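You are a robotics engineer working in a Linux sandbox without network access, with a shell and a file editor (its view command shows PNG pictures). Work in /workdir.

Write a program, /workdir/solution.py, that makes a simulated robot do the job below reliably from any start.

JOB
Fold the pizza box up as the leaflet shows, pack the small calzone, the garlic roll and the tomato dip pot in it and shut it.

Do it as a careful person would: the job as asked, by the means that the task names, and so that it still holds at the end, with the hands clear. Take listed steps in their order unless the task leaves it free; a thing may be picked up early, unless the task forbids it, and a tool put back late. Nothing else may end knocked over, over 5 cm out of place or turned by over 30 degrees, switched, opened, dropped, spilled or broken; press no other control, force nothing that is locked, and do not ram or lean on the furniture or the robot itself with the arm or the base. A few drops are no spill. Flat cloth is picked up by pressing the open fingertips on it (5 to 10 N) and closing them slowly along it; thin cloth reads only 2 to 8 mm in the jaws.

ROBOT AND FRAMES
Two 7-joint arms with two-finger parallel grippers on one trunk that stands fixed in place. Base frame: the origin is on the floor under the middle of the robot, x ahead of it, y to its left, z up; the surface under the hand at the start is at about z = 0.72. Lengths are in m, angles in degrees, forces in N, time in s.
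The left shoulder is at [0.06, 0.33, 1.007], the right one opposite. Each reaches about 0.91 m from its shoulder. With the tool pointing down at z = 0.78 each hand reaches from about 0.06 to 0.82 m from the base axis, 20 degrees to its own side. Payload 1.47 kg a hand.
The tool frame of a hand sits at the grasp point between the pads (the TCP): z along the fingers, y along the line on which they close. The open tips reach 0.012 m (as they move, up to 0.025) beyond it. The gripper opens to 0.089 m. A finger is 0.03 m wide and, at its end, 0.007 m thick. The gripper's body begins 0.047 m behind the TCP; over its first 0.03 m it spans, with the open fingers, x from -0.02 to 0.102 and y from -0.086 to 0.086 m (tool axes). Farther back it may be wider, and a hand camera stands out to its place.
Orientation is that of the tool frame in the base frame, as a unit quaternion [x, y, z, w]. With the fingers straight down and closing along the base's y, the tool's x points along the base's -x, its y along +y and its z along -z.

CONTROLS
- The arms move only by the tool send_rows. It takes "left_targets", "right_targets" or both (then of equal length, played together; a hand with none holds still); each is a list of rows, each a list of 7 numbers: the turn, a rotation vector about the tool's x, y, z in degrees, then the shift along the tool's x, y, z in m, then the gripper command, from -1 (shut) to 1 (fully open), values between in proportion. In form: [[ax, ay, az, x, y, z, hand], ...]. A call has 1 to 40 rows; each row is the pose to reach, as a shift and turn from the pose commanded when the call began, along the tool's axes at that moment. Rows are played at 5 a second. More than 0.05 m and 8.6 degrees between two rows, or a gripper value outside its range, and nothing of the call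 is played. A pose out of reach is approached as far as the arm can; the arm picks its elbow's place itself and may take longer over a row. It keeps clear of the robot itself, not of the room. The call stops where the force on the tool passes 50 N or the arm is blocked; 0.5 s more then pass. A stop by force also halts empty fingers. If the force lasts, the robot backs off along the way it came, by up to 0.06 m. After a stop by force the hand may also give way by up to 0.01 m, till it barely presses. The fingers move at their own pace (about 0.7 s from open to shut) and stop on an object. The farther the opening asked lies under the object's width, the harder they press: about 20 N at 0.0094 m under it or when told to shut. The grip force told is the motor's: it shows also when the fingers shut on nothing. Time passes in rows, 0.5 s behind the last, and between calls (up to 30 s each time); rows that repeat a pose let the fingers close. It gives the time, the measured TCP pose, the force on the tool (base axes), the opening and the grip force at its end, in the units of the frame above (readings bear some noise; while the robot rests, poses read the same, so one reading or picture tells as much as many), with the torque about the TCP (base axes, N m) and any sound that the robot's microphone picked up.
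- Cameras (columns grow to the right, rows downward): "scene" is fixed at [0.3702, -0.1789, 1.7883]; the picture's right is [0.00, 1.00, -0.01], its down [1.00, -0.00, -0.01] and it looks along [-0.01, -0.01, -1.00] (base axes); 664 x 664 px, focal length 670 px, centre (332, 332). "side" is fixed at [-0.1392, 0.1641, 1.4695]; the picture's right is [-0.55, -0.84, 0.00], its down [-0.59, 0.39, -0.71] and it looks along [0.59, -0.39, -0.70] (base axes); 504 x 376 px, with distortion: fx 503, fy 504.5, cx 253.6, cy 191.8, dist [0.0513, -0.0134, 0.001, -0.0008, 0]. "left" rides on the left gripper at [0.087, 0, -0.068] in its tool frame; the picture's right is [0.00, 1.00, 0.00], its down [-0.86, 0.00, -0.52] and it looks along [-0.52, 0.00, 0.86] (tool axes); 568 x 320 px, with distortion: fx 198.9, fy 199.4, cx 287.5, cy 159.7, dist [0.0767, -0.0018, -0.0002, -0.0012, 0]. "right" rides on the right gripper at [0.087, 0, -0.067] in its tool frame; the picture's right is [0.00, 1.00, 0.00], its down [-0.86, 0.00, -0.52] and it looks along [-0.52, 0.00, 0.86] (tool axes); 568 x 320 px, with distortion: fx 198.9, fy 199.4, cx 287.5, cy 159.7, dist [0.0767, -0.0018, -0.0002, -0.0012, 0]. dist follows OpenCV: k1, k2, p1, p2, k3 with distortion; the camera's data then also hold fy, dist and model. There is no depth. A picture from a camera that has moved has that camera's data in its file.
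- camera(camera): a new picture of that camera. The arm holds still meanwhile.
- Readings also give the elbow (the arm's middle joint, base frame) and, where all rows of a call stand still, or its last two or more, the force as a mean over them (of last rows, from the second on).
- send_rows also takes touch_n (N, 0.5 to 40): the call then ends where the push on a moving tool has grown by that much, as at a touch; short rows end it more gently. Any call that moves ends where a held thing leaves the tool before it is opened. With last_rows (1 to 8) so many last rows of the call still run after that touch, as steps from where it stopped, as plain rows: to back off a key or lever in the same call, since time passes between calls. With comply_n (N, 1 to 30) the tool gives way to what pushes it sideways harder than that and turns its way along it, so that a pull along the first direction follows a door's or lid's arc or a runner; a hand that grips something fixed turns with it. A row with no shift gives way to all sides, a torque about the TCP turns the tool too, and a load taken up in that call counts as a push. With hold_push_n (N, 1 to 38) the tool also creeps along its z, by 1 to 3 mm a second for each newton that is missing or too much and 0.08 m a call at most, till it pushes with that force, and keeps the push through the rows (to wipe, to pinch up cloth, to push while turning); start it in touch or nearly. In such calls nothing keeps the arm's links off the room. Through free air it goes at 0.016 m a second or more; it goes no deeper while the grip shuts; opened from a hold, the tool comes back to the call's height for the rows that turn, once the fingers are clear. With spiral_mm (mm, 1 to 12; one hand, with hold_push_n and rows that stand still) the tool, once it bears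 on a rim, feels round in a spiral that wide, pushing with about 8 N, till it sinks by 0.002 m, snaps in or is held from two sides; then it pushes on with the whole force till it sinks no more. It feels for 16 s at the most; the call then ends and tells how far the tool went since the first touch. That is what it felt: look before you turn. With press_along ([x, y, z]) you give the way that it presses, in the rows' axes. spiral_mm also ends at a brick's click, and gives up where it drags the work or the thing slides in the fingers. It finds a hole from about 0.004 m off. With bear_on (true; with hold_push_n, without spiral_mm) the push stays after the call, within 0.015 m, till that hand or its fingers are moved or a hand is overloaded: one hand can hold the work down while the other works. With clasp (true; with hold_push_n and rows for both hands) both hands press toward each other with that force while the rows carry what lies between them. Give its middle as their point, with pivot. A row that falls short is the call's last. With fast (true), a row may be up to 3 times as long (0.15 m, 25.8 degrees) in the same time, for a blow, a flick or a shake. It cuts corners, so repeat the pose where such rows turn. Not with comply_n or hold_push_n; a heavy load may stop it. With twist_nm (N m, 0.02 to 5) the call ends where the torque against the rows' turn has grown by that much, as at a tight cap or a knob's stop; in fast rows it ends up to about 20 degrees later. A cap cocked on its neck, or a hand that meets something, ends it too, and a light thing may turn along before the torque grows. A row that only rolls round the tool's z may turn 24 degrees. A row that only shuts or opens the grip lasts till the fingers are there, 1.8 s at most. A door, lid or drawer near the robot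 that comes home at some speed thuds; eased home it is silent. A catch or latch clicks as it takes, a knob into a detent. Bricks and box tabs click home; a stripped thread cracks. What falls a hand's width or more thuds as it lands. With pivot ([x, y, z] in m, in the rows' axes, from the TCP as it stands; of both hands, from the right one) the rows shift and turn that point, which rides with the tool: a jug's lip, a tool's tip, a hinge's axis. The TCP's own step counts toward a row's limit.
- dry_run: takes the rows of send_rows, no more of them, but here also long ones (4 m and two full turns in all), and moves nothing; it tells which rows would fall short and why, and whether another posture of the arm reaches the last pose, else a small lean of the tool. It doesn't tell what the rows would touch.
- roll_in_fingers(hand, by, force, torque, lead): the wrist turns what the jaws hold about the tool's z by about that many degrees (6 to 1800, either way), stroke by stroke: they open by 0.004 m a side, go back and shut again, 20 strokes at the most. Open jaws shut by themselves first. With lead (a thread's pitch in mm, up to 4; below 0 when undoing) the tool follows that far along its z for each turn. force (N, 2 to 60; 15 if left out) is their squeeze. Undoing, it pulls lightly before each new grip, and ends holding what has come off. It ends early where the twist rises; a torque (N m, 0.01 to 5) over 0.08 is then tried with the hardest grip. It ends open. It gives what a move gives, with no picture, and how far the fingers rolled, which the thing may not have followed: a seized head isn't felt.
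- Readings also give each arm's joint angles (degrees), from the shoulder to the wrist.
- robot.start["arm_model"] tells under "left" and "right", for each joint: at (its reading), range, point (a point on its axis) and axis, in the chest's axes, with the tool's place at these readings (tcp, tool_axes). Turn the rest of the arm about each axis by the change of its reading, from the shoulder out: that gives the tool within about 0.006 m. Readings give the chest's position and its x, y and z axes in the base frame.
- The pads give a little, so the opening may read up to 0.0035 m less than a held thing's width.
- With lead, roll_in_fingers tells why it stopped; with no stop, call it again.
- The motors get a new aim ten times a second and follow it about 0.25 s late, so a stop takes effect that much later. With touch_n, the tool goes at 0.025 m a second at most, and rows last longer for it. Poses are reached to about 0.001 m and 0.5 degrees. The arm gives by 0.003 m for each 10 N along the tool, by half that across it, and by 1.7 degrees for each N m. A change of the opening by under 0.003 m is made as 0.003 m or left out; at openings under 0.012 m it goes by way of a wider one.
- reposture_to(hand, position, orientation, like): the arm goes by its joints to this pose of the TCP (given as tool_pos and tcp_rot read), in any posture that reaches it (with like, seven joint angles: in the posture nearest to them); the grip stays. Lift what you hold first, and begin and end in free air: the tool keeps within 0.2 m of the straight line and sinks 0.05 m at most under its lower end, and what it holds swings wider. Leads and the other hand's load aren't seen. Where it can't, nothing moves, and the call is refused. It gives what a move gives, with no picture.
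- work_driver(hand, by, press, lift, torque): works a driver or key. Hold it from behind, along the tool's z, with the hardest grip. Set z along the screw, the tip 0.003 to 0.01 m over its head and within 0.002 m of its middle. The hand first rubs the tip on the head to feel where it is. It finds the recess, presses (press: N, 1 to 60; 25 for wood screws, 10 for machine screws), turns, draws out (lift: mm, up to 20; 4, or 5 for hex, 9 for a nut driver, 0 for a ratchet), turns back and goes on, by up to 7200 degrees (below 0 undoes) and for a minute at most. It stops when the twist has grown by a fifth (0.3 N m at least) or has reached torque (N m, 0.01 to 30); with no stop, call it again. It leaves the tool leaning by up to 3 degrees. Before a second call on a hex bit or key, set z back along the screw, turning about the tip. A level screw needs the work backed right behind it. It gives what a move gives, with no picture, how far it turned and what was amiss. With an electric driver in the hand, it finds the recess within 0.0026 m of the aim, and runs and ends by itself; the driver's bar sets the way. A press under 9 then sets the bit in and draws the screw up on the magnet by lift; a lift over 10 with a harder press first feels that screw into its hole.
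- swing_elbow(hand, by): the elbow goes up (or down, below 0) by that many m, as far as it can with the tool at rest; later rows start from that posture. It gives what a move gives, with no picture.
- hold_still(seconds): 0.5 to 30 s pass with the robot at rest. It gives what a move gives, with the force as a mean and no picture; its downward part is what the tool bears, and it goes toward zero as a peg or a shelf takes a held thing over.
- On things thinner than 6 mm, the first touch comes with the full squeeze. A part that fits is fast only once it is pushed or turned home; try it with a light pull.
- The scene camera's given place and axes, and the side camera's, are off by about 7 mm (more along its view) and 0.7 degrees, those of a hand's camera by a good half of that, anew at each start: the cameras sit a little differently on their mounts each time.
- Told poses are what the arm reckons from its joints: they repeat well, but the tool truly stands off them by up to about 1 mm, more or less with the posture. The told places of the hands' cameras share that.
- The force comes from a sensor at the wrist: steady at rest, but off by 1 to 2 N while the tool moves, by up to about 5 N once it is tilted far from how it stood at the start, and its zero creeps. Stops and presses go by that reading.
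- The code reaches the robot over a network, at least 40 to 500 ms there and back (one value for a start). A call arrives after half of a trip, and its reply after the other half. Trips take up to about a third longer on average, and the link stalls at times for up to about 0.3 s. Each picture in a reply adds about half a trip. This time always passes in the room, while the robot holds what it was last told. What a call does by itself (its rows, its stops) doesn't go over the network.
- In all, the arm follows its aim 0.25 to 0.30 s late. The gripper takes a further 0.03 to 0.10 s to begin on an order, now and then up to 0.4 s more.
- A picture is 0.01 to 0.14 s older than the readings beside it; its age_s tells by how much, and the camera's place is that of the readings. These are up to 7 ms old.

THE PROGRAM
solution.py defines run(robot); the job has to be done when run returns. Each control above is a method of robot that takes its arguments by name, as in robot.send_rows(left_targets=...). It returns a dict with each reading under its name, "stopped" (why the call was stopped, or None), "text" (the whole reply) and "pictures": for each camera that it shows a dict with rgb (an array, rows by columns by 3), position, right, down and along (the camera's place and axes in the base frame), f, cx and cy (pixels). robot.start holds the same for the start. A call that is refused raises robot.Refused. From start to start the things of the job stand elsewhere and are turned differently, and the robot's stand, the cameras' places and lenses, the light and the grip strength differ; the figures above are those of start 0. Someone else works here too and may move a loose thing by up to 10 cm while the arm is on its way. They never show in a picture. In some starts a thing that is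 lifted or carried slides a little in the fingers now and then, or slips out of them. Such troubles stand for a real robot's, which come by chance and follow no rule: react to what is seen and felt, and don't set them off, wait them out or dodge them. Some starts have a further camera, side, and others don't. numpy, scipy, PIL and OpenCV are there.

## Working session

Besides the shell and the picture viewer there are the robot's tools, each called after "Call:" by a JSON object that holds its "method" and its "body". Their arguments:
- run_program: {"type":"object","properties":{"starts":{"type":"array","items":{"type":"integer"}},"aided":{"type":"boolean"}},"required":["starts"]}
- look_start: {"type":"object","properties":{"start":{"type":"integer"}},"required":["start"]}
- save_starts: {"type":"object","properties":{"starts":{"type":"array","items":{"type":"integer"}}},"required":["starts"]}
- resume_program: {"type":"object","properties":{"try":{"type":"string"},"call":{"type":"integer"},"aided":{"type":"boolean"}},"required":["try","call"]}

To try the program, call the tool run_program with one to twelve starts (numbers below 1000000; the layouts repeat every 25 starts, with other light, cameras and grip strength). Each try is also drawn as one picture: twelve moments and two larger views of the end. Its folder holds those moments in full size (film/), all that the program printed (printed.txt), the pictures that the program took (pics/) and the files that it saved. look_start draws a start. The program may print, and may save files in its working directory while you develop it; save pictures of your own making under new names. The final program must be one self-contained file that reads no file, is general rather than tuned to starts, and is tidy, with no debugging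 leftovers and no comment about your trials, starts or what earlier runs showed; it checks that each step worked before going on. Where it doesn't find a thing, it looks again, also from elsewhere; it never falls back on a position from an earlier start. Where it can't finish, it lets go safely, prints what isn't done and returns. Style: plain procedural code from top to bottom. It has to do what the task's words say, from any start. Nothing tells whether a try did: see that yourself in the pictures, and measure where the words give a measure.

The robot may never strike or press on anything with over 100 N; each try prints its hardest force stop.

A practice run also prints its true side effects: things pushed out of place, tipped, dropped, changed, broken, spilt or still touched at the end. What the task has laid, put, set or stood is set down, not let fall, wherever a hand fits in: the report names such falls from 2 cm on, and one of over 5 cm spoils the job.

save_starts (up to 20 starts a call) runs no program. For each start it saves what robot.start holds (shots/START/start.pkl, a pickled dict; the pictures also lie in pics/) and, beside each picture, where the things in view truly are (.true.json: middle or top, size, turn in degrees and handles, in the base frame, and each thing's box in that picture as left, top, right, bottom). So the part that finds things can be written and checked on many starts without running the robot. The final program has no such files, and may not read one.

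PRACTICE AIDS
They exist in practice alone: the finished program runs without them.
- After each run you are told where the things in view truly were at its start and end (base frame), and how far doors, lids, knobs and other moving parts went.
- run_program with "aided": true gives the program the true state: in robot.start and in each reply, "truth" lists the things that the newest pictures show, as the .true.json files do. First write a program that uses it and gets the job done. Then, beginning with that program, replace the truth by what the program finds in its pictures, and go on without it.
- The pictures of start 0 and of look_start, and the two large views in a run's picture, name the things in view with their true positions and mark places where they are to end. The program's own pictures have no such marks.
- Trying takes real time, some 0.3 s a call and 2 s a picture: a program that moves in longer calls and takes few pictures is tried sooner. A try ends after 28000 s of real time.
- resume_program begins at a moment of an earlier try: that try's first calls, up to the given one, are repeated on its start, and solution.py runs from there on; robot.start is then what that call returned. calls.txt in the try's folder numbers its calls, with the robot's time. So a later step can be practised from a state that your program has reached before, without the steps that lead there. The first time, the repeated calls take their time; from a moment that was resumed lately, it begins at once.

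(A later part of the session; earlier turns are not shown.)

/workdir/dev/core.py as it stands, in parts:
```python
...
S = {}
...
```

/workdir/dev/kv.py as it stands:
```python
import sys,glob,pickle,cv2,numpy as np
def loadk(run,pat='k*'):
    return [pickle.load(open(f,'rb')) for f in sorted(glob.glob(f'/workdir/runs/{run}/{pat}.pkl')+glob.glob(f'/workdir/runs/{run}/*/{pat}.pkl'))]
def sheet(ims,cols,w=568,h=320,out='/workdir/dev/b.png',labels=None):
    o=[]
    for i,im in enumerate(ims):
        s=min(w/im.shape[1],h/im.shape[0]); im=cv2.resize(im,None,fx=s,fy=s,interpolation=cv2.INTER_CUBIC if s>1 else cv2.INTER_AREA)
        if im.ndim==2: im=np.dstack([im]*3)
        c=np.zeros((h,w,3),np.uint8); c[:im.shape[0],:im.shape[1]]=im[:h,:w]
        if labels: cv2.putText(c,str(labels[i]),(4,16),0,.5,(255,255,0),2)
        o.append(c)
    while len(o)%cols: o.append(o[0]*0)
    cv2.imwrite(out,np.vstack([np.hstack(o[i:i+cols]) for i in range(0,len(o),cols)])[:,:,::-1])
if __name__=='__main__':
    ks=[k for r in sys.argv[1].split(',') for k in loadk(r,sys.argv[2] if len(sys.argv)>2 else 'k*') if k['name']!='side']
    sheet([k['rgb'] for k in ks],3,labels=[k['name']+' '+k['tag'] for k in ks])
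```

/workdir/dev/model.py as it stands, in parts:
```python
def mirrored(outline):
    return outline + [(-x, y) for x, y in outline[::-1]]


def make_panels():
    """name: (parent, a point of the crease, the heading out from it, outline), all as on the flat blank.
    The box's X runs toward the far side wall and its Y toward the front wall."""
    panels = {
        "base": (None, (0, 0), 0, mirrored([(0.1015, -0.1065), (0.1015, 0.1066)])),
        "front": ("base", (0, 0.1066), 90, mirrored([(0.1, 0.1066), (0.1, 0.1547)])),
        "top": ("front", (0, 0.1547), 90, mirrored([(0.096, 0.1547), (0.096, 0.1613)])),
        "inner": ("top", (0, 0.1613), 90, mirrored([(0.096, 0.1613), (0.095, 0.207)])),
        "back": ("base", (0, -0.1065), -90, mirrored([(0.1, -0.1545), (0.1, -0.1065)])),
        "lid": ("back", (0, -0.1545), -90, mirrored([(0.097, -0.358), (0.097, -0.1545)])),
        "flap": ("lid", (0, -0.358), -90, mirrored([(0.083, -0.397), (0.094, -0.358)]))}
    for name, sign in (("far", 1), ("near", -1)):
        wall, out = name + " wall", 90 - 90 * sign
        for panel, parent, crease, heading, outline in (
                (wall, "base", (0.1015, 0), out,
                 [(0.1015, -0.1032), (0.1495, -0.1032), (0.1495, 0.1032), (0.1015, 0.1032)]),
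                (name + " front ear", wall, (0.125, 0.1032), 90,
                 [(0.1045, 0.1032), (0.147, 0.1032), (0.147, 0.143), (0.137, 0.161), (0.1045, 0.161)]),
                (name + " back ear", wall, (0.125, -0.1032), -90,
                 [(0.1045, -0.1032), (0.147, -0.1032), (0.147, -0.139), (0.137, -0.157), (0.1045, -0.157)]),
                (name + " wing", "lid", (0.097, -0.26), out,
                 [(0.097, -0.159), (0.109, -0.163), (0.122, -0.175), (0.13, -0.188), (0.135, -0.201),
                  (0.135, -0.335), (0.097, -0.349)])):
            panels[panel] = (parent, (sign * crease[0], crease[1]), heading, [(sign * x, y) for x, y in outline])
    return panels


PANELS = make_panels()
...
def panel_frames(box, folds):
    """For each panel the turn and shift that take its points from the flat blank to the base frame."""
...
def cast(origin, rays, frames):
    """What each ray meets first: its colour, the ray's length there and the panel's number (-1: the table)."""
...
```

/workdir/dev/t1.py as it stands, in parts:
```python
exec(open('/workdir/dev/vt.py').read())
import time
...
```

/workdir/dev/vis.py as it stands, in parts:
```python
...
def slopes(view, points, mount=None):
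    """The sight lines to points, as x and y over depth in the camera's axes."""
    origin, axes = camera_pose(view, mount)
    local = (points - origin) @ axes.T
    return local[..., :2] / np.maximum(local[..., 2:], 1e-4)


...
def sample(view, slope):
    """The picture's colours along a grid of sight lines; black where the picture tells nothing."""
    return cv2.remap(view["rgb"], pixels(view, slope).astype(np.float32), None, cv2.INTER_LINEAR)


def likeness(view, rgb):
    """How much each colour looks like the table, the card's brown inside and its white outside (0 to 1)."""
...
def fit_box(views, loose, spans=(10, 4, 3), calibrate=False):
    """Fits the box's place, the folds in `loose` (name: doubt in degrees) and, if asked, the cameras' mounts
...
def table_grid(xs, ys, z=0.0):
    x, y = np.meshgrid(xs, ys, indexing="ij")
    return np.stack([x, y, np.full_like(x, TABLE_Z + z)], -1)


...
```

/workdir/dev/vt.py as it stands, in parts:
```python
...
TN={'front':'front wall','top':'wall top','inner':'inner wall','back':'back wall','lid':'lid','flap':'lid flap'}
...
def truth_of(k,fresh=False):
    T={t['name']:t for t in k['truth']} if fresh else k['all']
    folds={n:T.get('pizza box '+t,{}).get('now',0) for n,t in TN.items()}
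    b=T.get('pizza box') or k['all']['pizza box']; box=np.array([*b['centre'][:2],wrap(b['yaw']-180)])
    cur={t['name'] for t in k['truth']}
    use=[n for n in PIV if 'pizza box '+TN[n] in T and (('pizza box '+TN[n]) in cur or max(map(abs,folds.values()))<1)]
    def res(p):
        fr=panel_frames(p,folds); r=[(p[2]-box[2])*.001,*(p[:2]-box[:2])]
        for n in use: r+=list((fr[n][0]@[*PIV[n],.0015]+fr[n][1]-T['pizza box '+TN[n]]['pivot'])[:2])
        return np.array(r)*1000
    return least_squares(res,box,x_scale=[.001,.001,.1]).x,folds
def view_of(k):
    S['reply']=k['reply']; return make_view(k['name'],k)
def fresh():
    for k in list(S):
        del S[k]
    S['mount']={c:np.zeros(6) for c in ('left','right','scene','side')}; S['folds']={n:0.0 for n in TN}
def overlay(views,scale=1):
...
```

View /workdir/dev/b.png

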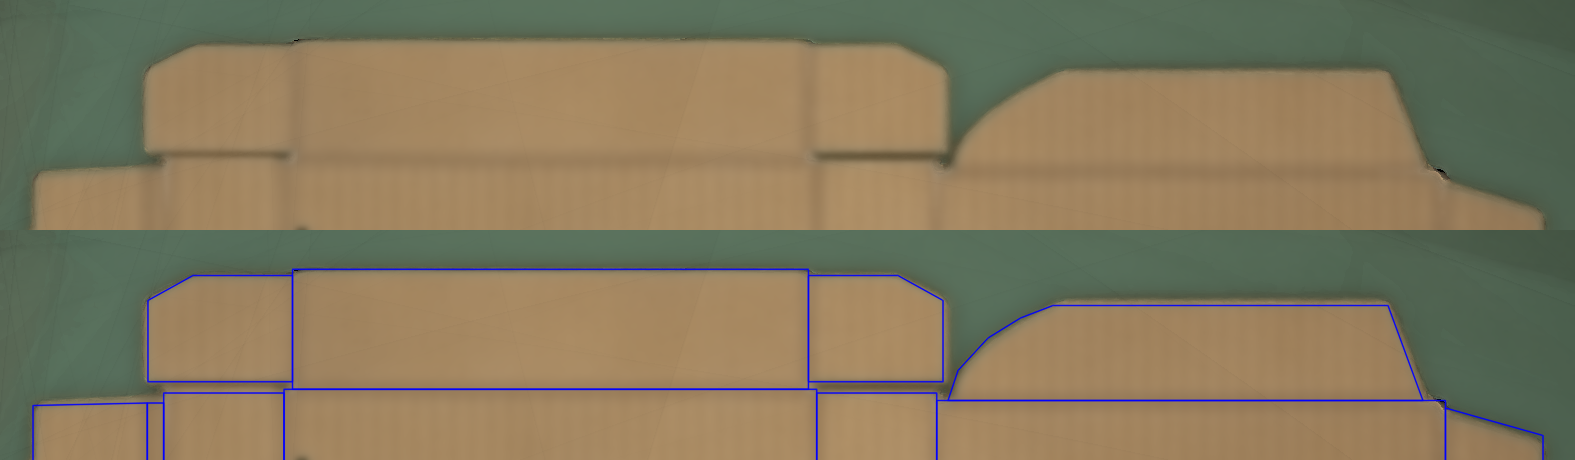

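```bash
cd /workdir; python3 - <<'E'
s=open('dev/model.py').read()
s=s.replace("mirrored([(0.096, 0.1547), (0.096, 0.1613)])","mirrored([(0.0975, 0.1547), (0.0975, 0.1613)])")
s=s.replace("mirrored([(0.096, 0.1613), (0.095, 0.207)])","mirrored([(0.0975, 0.1613), (0.096, 0.207)])")
s=s.replace("mirrored([(0.083, -0.397), (0.094, -0.358)])","mirrored([(0.0805, -0.3975), (0.0925, -0.358)])")
s=s.replace("(0.147, 0.143), (0.137, 0.161), (0.1045, 0.161)","(0.147, 0.1425), (0.1375, 0.1625), (0.1045, 0.1625)")
s=s.replace("(0.147, -0.139), (0.137, -0.157), (0.1045, -0.157)]),","(0.147, -0.139), (0.138, -0.159), (0.1045, -0.159)]),\n                (name + \" tab\", \"inner\", (0, 0.207), 90, [(0.036, 0.207), (0.074, 0.207), (0.073, 0.21), (0.037, 0.21)]),")
s=s.replace("""[(0.097, -0.159), (0.109, -0.163), (0.122, -0.175), (0.13, -0.188), (0.135, -0.201),
                  (0.135, -0.335), (0.097, -0.349)]""","""[(0.097, -0.1595), (0.107, -0.163), (0.1195, -0.175), (0.1295, -0.19), (0.1365, -0.204),
                  (0.1365, -0.335), (0.097, -0.351)]""")
open('dev/model.py','w').write(s)
s=open('dev/vt.py').read()
s=s.replace("S['folds']={n:0.0 for n in TN}","S['folds']={n:0.0 for n in PANELS}").replace("for n,t in TN.items()}\n","for n,t in TN.items()}; folds.update({'far tab':0,'near tab':0})\n")
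open('dev/vt.py','w').write(s)
E
python3 dev/t1.py | cut -c1-900 | sed 's/coarse \[[^]]*\]//'
cat > dev/t3.py <<'E'
exec(open('/workdir/dev/vt.py').read())
ims=[];labs=[]
for s in (1,5,9,10,12,13,16,18,19,20,21,23):
    ks=[k for k in loadk(f'047_start{s}') if k['name']!='side']; box,folds=truth_of(ks[-1]); fresh()
    vs=[view_of(k) for k in ks]; S['box']=box.copy(); fit_box(vs,{},(12,8,4,3,3),True)
    G=table_grid(np.arange(1.0,.1,-.005),np.arange(.45,-.9,-.005))
    g=[likeness(v,sample(v,slopes(v,G)))[...,0] for v in vs]
    n=np.sum(np.array(g)>.7,0); im=np.zeros((*n.shape,3),np.uint8); im[...,1]=np.clip(n*60+60*(n>0),0,255)
    im[cast(np.array([.4,0,100.]),G.reshape(-1,3)-[.4,0,100.],panel_frames(S['box'],S['folds']))[0].reshape(n.shape)>0,0]=200
    for x in (.2,.4,.6,.8): im[int((1-x)/.005),:,2]=255
    for y in (-.8,-.6,-.4,-.2,0,.2): im[:,int((.45-y)/.005),2]=255
    ims.append(im); labs.append(s)
sheet(ims,4,w=405,h=270,labels=labs)
E
python3 dev/t3.py
```

```text
1  err [-0.19  0.19 -0.03] [0.88  0.    0.141] rms 0.13 3.8s 4.9s [ 2.5  4.4  5.4 -0.1  0.  -0.6]
5  err [1.74 0.   0.06] [0.951 0.    0.108] rms 0.15 3.5s 4.7s [ 0.3 -4.1 -7.7 -0.2 -0.1 -0.2]
9  err [ 1.52 -1.89 -0.31] [0.792 0.    0.108] rms 0.17 3.5s 4.7s [ 5.7 -1.7  1.4 -0.1  0.  -0.2]
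10  err [1.15 0.28 0.14] [0.816 0.    0.139] rms 0.13 3.5s 4.8s [ 0.2 -3.6 -3.  -0.1  0.3 -0.3]
12  err [ 0.14 -1.18 -0.22] [0.839 0.001 0.154] rms 0.13 3.5s 4.6s [ 1.  -1.2 -5.9  0.1 -0.4 -0.1]
13  err [-0.45 -0.69 -0.12] [0.896 0.    0.122] rms 0.13 3.6s 4.7s [ 1.4 -0.7  4.9  0.2 -0.3 -0.4]
16  err [ 0.04 -0.21 -0.11] [0.777 0.    0.105] rms 0.16 3.4s 4.6s [-0.2  1.1  8.9 -0.5  0.3  0.4]
18  err [ 0.06  0.65 -0.02] [0.952 0.    0.116] rms 0.16 3.5s 4.7s [-0.8 -2.8  7.4  0.4 -0.3 -0.3]
19  err [-1.31 -0.06 -0.45] [0.939 0.    0.101] rms 0.14 3.5s 4.7s [-1.  -0.4  0.9 -0.2  0.5  0.2]
20  err [ 0.24 -0.88  0.06] [0.955 0.    0.085] rms 0.16 3.6s 4.7s [-0.3  3.3  7.2 -0.1 -0.5  0.1]
21  err [-0.05  0.22 -0.04] [0.953 0.    0.091] rms 0.15 3.6s 4.8s [-1.   0.   6.8  0.2  0.1 -0.3]
23  err [ 0.61 -0.    0.18] [0.836 0.    0.1  ] rms 0.13 3.6s 4.8s [ 0.1 -0.6  5.   0.4  0.3 -0.1]
{'far back ear1': 0.5, 'far back ear2': -0.1, 'far back ear3': -0.1, 'far back ear4': -0.8, 'far front ear1': 0.4, 'far front ear2': 0.2, 'far front ear3': 0.1, 'far front ear4': -1.5, 'far tab1': -0.6, 'far tab2': -0.3, 'far tab3': -1.1, 'far wall1': -0.1, 'far wing0': -2.9, 'far wing1': -0.1, 'far wing2': -0.0, 'far wing3': -0.2, 'far wing4': 0.3, 'far wing5': 0.3, 'flap0': -0.2, 'flap2': -0.1, 'flap3': -0.2, 'inner0': 0.3, 'inner1': -0.0, 'inner2': 0.3, 'lid0': -0.6, 'lid2': -0.2, 'lid3': -0.4, 'near back ear1': 0.5, 'near back ear2': -0.0, 'near back ear3': -0.0, 'near front ear1': 0.4, 'near front ear2': 0.1, 'near front ear3': 0.2, 'near front ear4': -0.9, 'near tab1': -0.4, 'near tab2': -0.3, 'near tab3': -1.5, 'near wall1': -0.1, 'near wing1': -0.1, 'near wing2': 0.2, 'near wing3': -0.0, 'near wing4': 0.3, 'near wing5': 0.5, 'top0': -0.1, 'top2': -0.6}
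```

View /workdir/dev/b.png

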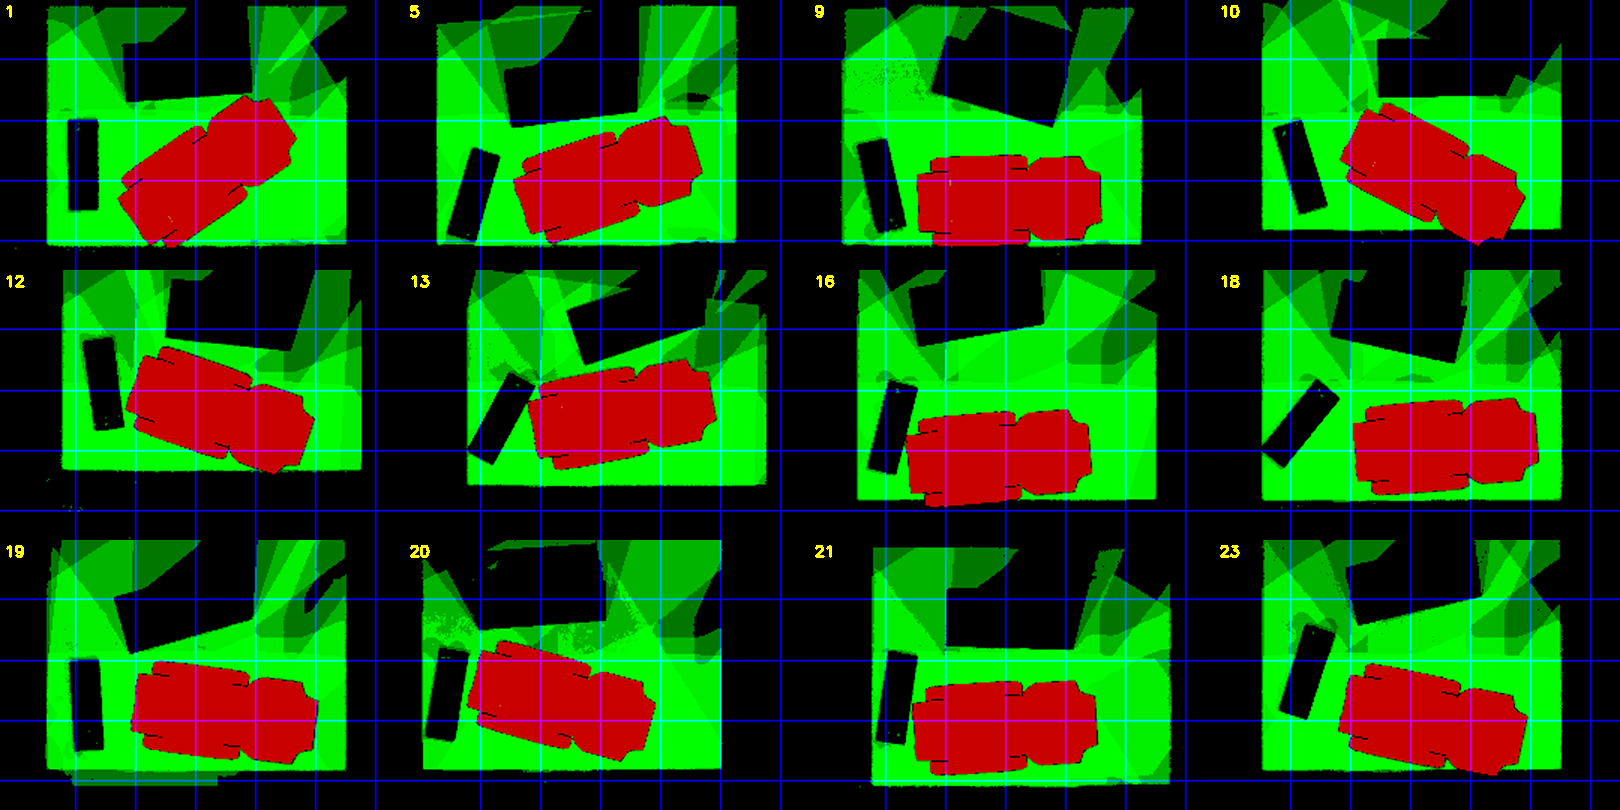

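```bash
cd /workdir
python3 - <<'E'
exec(open('/workdir/dev/vt.py').read())
ims=[];labs=[]
for s,w,e in ((20,-.61,.235),(5,-.66,.185)):
  ks=loadk(f'047_start{s}'); fresh()
  for z in (.19,.21,.23):
    G=table_grid(np.arange(e+.5,e-.2,-.002),np.arange(w+.2,w-.1,-.002),z)
    for i in (1,3,5):
        k=ks[i]; v=view_of(k); v['rgb']=k['rgb'].astype(np.float32); im=np.clip(sample(v,slopes(v,G))*1.3,0,255).astype(np.uint8).copy()
        for y in (0,50,100): im[::4,y]=(255,0,0)
        for x in range(0,350,50): im[x,::4]=(255,0,0)
        ims.append(im); labs.append(f'{s} {z} {i}')
sheet(ims,9,w=150,h=350,labels=labs)
E
```

```text
(no output)
```

View /workdir/dev/b.png

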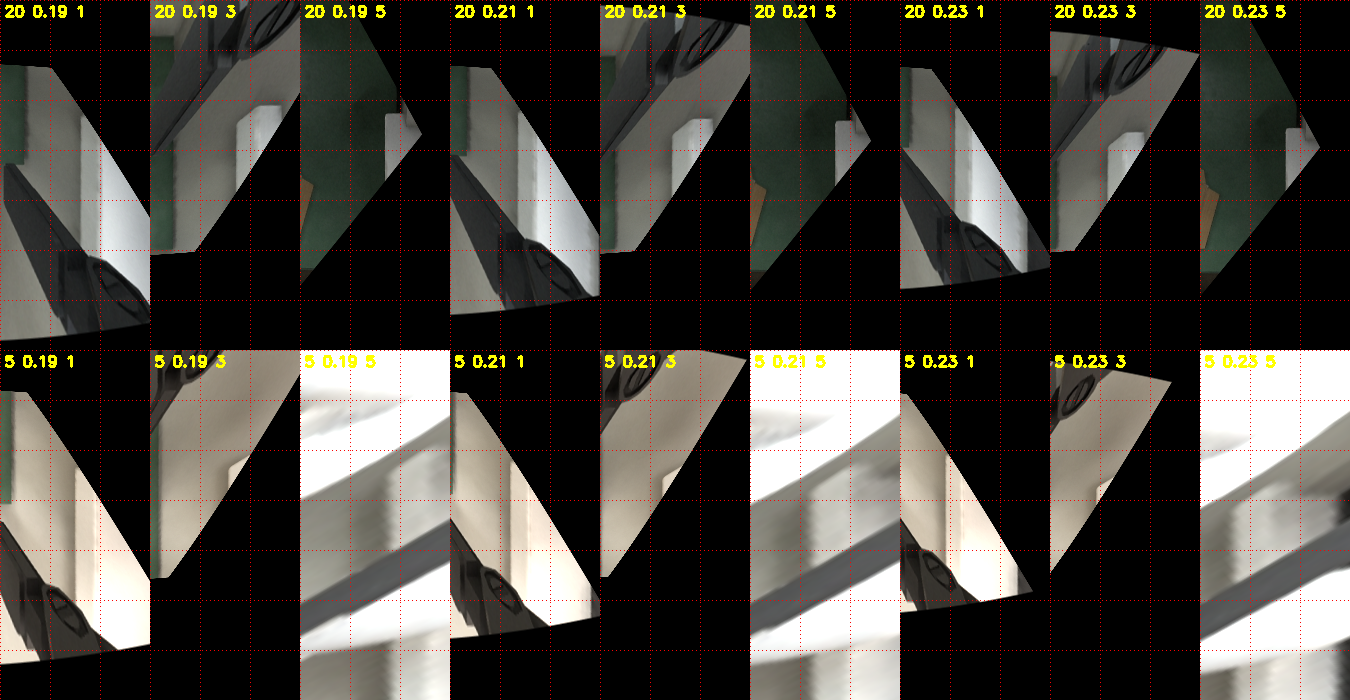

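```bash
cd /workdir; cat runs/030_start0/printed.txt | cut -c1-150; grep -h -A3 -B2 slid runs/019_start0/printed.txt runs/017_start0/printed.txt | cut -c1-150 | head -30; tail -32 runs/028_start0/printed.txt | head -0; grep -n "def run" -A22 runs/019_start0/solution.py | head -30
```

```text
box [ 0.389 -0.246 -0.135] frontwall=50 innerwall=1 Lbackear=89 Lfrontear=89 Lside=86 Rbackear=89 Rfrontear=88 Rside=88 walltop=1
hold [  1. -58.  10.] F[-0.4  3.1 36.6] w0.0 
10 [ -0. 108.  92.] F[1.2 1.3 1.5] w0.0 frontwall=82 innerwall=10 walltop=14
105 [ 0. 70. 49.] F[-0.3  2.6  4.9] w0.0 frontwall=91 innerwall=16 Lfrontear=94 Lside=88 Rfrontear=91 walltop=79
120 [ 1. 60. 39.] F[ 1.5 -0.7  4.3] w0.0 Lside=90 Rside=90 walltop=94
135 [ 2. 56. 28.] F[ 2.1 -2.1  4.9] w0.0 innerwall=28 Lfrontear=93 Rfrontear=90 walltop=98
150 [-0. 60. 14.] F[ 1.  -2.   3.8] w0.0 innerwall=48 Lfrontear=92
165 [-1. 66.  9.] F[ 0.1 -4.8  3.3] w0.0 innerwall=58 Lfrontear=91
push [-1. 68.  9.] F[ 0.5 -6.7  3. ] w0.0 frontwall=89 innerwall=62 Lfrontear=90 walltop=97
push [-1. 68.  9.] F[  2.1 -10.7   0.3] w0.0 
push [-1. 69. 10.] F[  2.8 -15.1   0. ] w0.0 innerwall=63
push [-2. 70. 11.] F[  1.4 -17.2   0.6] w0.0 walltop=96
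push [-2. 73. 12.] F[  0.6 -14.9   3.2] w0.0 innerwall=65 walltop=95
push [-3. 74. 12.] F[  0.8 -19.    2.2] w0.0 
push [-3. 76. 13.] F[  1.2 -20.5   1.2] w0.0 innerwall=68 walltop=93
push [-3. 79. 14.] F[ -0.2 -18.3   4. ] w0.0 innerwall=77 walltop=86
push [-4. 81. 14.] F[  1.3 -21.8   2.9] w0.0 innerwall=84 walltop=82
push [-3. 82. 15.] F[  0.1 -22.7   3.5] w0.0 innerwall=89 walltop=79
push [-4. 85. 15.] F[  0.1 -23.5   2.9] w0.0 innerwall=96 walltop=74
push [-4. 88. 15.] F[  0.6 -24.2   3.2] w0.0 innerwall=104 walltop=71
push [-4. 90. 14.] F[  1.1 -26.4   1.8] w0.0 frontwall=90 innerwall=108
push [-5. 92. 14.] F[  0.6 -27.7   1.7] w0.0 
push [-5. 94. 14.] F[  0.6 -30.4   0.3] w0.0 
push [-5. 97. 14.] F[ -0.5 -28.6   2.3] w0.0 walltop=70
hold [ -2. -49.  10.] F[-0.1 18.7 34.2] w0.0 
hold [-5. 98. 14.] F[  0.4 -29.1   1.2] w0.0 
   ! heard: click, click
open [ 0. 59. 84.] F[-0.2  0.2  0.3] w0.0 innerwall=98 walltop=81
box [ 0.388 -0.237 -0.417] 
box [  0.404  -0.229 -14.299] 
slid [-62.  94.   3.] F[2.4 2.8 9.8] w0.0 
slid [  97. -271.    3.] F[-4.8 -1.5 10.3] w0.0 
box [ 0.389 -0.248 -0.178] 
  lack [ -4.1   0.1 -17.4] [  0. -13.  11.] F[-2.1 -0.6  2.7] w0.0 
  lack [ -4.4   2.4 -13.6] [  0. -13.  10.] F[-2.4  1.7  6.5] w0.0 
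--
box [  0.404  -0.229 -14.299] 
slid [-37. 113.   3.] F[4.4 2.6 9.5] w0.0 
slid [  55. -276.    3.] F[-4.6 -1.4 10.2] w0.0 
box [ 0.397 -0.239 -6.2  ] 
held [61. 13. 10.] F[-5.1 -1.6 18. ] w31.6 
box [ 0.398 -0.239 -6.219] 
329:def run(robot):
330-    begin(robot); true_box()
331-    for h in SIDE:
332-        reposture(h, np.array([0.36, SIDE[h]*0.45, 1.05]), hand_turn(0))
333-    slide_box([0.385,-0.25,10]); true_box()
334-    rise('right',0.16); park('right')
335-    hold_down('left',0.0,0.0,brace=(-4,0)); true_box()
336-    reposture('right',np.array([0.26,-0.42,0.95]),hand_turn(170))
337-    print(S['reply']['left_joint angles'],S['reply']['right_joint angles'])
338-    arc=fold_flap('right',(-0.1015,0),180,180,0.048,140)
339-    print(S['reply']['left_joint angles'],S['reply']['right_joint angles'])
340-    move_one('right',[arc(a) for a in range(130,49,-10)]+[arc(50)]*3); rd('back','right')
341-    for i in range(2):
342-        move_one('right',[arc(a) for a in range(60,141,10)]); rd('over','right')
343-        move_one('right',[arc(a) for a in range(130,49,-10)]+[arc(50)]*3); rd('back','right')
344-    move_one('right',[arc(a) for a in range(60,141,10)]); robot.hold_still(seconds=30)
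345-    move_one('right',[arc(a) for a in range(130,49,-10)]+[arc(50)]*3); rd('back after wait','right')
346-    true_box()
```

```bash
cd /workdir; head -48 runs/028_start0/printed.txt | cut -c1-140; grep -n "def run" -A22 runs/042_start0/solution.py; grep -n "def run" -A22 runs/034_start0/solution.py
```

```text
box [ 0.389 -0.251 -0.135] Lbackear=-31 Lfrontear=-31 Lside=91 Rbackear=-38 Rfrontear=-38 Rside=93
box [ 0.39  -0.246 -0.276] 
held [ 0. 36. 10.] F[-2.9  1.3 20.8] w0.0 
box [ 0.39  -0.246 -0.276] 
ear 30 [ 100. -143.    8.] F[0.3 0.  0.5] w0.0 Lbackear=27
ear over [ 67. -76.   9.] F[-0.5 -0.1  0.7] w0.0 Lbackear=151 Lside=88
ear back [  86. -131.   89.] F[-0.5  0.3  0.5] w0.0 Lbackear=89
ear 30 [-100. -143.    9.] F[-1.3  0.4  0.4] w0.0 Rbackear=27
ear over [-67. -75.   9.] F[ 0.2 -0.4  0.3] w0.0 Rbackear=151 Rside=90
ear back [ -85. -131.   91.] F[-0.4  0.2  0.2] w0.0 Rbackear=89
box [ 0.39  -0.246 -0.367] 
held [  1. -57.  10.] F[ 0.3 -1.2 20.2] w0.0 
box [ 0.39  -0.245 -0.276] 
ear 30 [101. 143.  10.] F[-0.   0.2 -0.2] w0.0 Lfrontear=26
ear over [67. 76.  9.] F[-1.3  0.3  0.2] w0.0 Lfrontear=150 Lside=87
ear back [ 85. 131.  91.] F[-0.7 -0.   0. ] w0.0 Lfrontear=89
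ear 30 [-100.  144.    9.] F[-1.2  0.2  0.6] w0.0 Rfrontear=28
ear over [-67.  76.   9.] F[-0.3  0.3  0.3] w0.0 Rfrontear=150 Rside=89
ear back [-85. 131.  90.] F[-0.9 -0.   0. ] w0.0 Rfrontear=88
box [ 0.39  -0.245 -0.276] 
card -0.0003 [  1. 196.   3.] F[-0.1  0.5  3.2] w50.0 
down [  1. 231.   1.] F[0.1 0.  0.7] w50.0 
edge -0.0025 [  2. 223.   0.] F[-0.6  9.   3.2] w50.0 
swap [ -1. 223.   3.] F[-0.6 10.5  4.3] w50.0 frontwall=2
arc [  0. 179.  76.] F[-1.   4.1  2.2] w50.0 frontwall=44 innerwall=10 walltop=11
over [  0. 113.  89.] F[ 0.3  2.1 -0.1] w50.0 frontwall=90 innerwall=6 Lfrontear=90 Rfrontear=90 walltop=7
back [ -0. 177.  77.] F[0.1 0.8 0.3] w49.7 frontwall=55 innerwall=2 Lfrontear=89 Rfrontear=88 walltop=2
box [ 0.389 -0.246 -0.135] frontwall=50
10 [  0. 107.  96.] F[-0.4  1.   6.3] w0.0 frontwall=72 innerwall=13 walltop=28
30 [ 0. 94. 90.] F[-0.2  1.2  3.3] w0.0 frontwall=90 innerwall=7 Lfrontear=90 Rfrontear=90 walltop=19
45 [ 1. 88. 86.] F[-0.3  0.7  5.7] w0.0 innerwall=11 walltop=25
60 [ 1. 83. 80.] F[-0.3 -0.8  7.4] w0.0 innerwall=14 Lfrontear=91 walltop=32
75 [ 1. 79. 69.] F[-0.5  0.6  5.4] w0.0 Lfrontear=92 walltop=48
90 [ 1. 76. 59.] F[ 0.3 -0.8  5.1] w0.0 walltop=65
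105 [ 1. 74. 50.] F[-1.   1.8  5.6] w0.0 Lfrontear=94 Lside=88 walltop=80
120 [ 1. 73. 43.] F[0.2 1.6 6.2] w0.0 Lside=90 Rside=90 walltop=95
135 [ 1. 72. 35.] F[0.2 0.2 8.4] w0.0 innerwall=23 Lfrontear=93 walltop=98
150 [ 1. 74. 27.] F[ 0.6 -2.1  6.8] w0.0 innerwall=39 Lfrontear=92
165 [ 1. 78. 23.] F[ 2.5 -6.2  5.8] w0.0 innerwall=49 Lfrontear=91
180 [ 0. 83. 22.] F[ 2.  -7.9  6. ] w0.0 innerwall=59 Lfrontear=90
push [ 0. 84. 22.] F[ 1.6 -9.4  6.8] w0.0 frontwall=89 innerwall=60
push [-0. 86. 23.] F[  1.9 -10.6   6.9] w0.0 innerwall=62 walltop=97
push [-1. 88. 23.] F[  1.5 -10.5   7.5] w0.0 
push [-1. 88. 23.] F[  2.6 -13.5   7.5] w0.0 
push [-1. 89. 23.] F[  2.3 -14.8   8.8] w0.0 
push [-1. 90. 23.] F[  1.7 -15.5   9.8] w0.0 
push [-1. 90. 23.] F[  2.2 -18.1   8.6] w0.0 
hold [ -0. -51.  10.] F[ 0.3  8.1 19.8] w0.0 
484:def run(robot):
485-    begin(robot); true_box()
486-    lift_lid(); chord()
487-    raise_back_wall(0)
488-    move_one('right',[lid_push(-0.15,0.05,40),lid_push(-0.2,0.06,30),lid_push(-0.30,0.1,0)],step=0.01); rd('back','right'); chord()
425:def run(robot):
426-    begin(robot); true_box()
427-    hold_down('left',0.035,-0.265,brace=(-4,0)); true_box()
428-    reposture('right',np.array([0.30,-0.48,0.95]),hand_turn(170))
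429-    fold_flap('right',(-0.097,-0.265),180,180,0.038,158)
430-    true_box()
```

```bash
cd /workdir/dev; ls -la; cat mk2.sh
```

```text
total 10184
drwxr-xr-x 2 agent agent    4096 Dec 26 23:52 .
drwxr-xr-x 7 agent agent    4096 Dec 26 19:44 ..
-rw-r--r-- 1 agent agent 2680741 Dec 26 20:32 a.png
-rw-r--r-- 1 agent agent  665566 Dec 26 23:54 b.png
-rw-r--r-- 1 agent agent    5886 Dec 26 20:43 core.py
-rw-r--r-- 1 agent agent    2562 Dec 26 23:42 devaid.py
-rw-r--r-- 1 agent agent    1415 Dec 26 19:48 e1.py
-rw-r--r-- 1 agent agent    1091 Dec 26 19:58 e2.py
-rw-r--r-- 1 agent agent    1597 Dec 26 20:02 e3.py
-rw-r--r-- 1 agent agent    1443 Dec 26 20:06 e4.py
-rw-r--r-- 1 agent agent    1090 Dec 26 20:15 e5.py
-rw-r--r-- 1 agent agent    1628 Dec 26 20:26 e6.py
-rw-r--r-- 1 agent agent    1036 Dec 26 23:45 kv.py
-rw-r--r-- 1 agent agent    4295 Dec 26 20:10 lib.py
-rw-r--r-- 1 agent agent 3977247 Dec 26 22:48 m1.png
-rw-r--r-- 1 agent agent 2935060 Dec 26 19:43 m2.png
-rw-r--r-- 1 agent agent     469 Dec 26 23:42 main.py
-rw-r--r-- 1 agent agent     651 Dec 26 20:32 maps.py
-rwxr-xr-x 1 agent agent      64 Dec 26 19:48 mk.sh
-rwxr-xr-x 1 agent agent     101 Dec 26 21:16 mk2.sh
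-rw-r--r-- 1 agent agent    4024 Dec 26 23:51 model.py
-rw-r--r-- 1 agent agent     934 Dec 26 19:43 mont.py
-rw-r--r-- 1 agent agent    1008 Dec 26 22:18 old_roll_main.py
-rw-r--r-- 1 agent agent     976 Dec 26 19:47 parts.py
-rw-r--r-- 1 agent agent    1151 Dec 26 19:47 rect.py
-rw-r--r-- 1 agent agent     742 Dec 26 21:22 show.py
-rw-r--r-- 1 agent agent    1916 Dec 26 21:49 stages.py
-rw-r--r-- 1 agent agent   10754 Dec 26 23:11 steps.py
-rw-r--r-- 1 agent agent    1255 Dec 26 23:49 t1.py
-rw-r--r-- 1 agent agent    1615 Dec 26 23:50 t2.py
-rw-r--r-- 1 agent agent     844 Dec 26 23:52 t3.py
-rw-r--r-- 1 agent agent    1717 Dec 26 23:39 tuck_main.py
-rw-r--r-- 1 agent agent   10399 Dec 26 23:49 vis.py
-rw-r--r-- 1 agent agent    2233 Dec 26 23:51 vt.py
-rw-r--r-- 1 agent agent     573 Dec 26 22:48 walls.py
#!/bin/bash
cd /workdir/dev; cat core.py devaid.py steps.py stages.py ${1:-main.py} > ../solution.py
```

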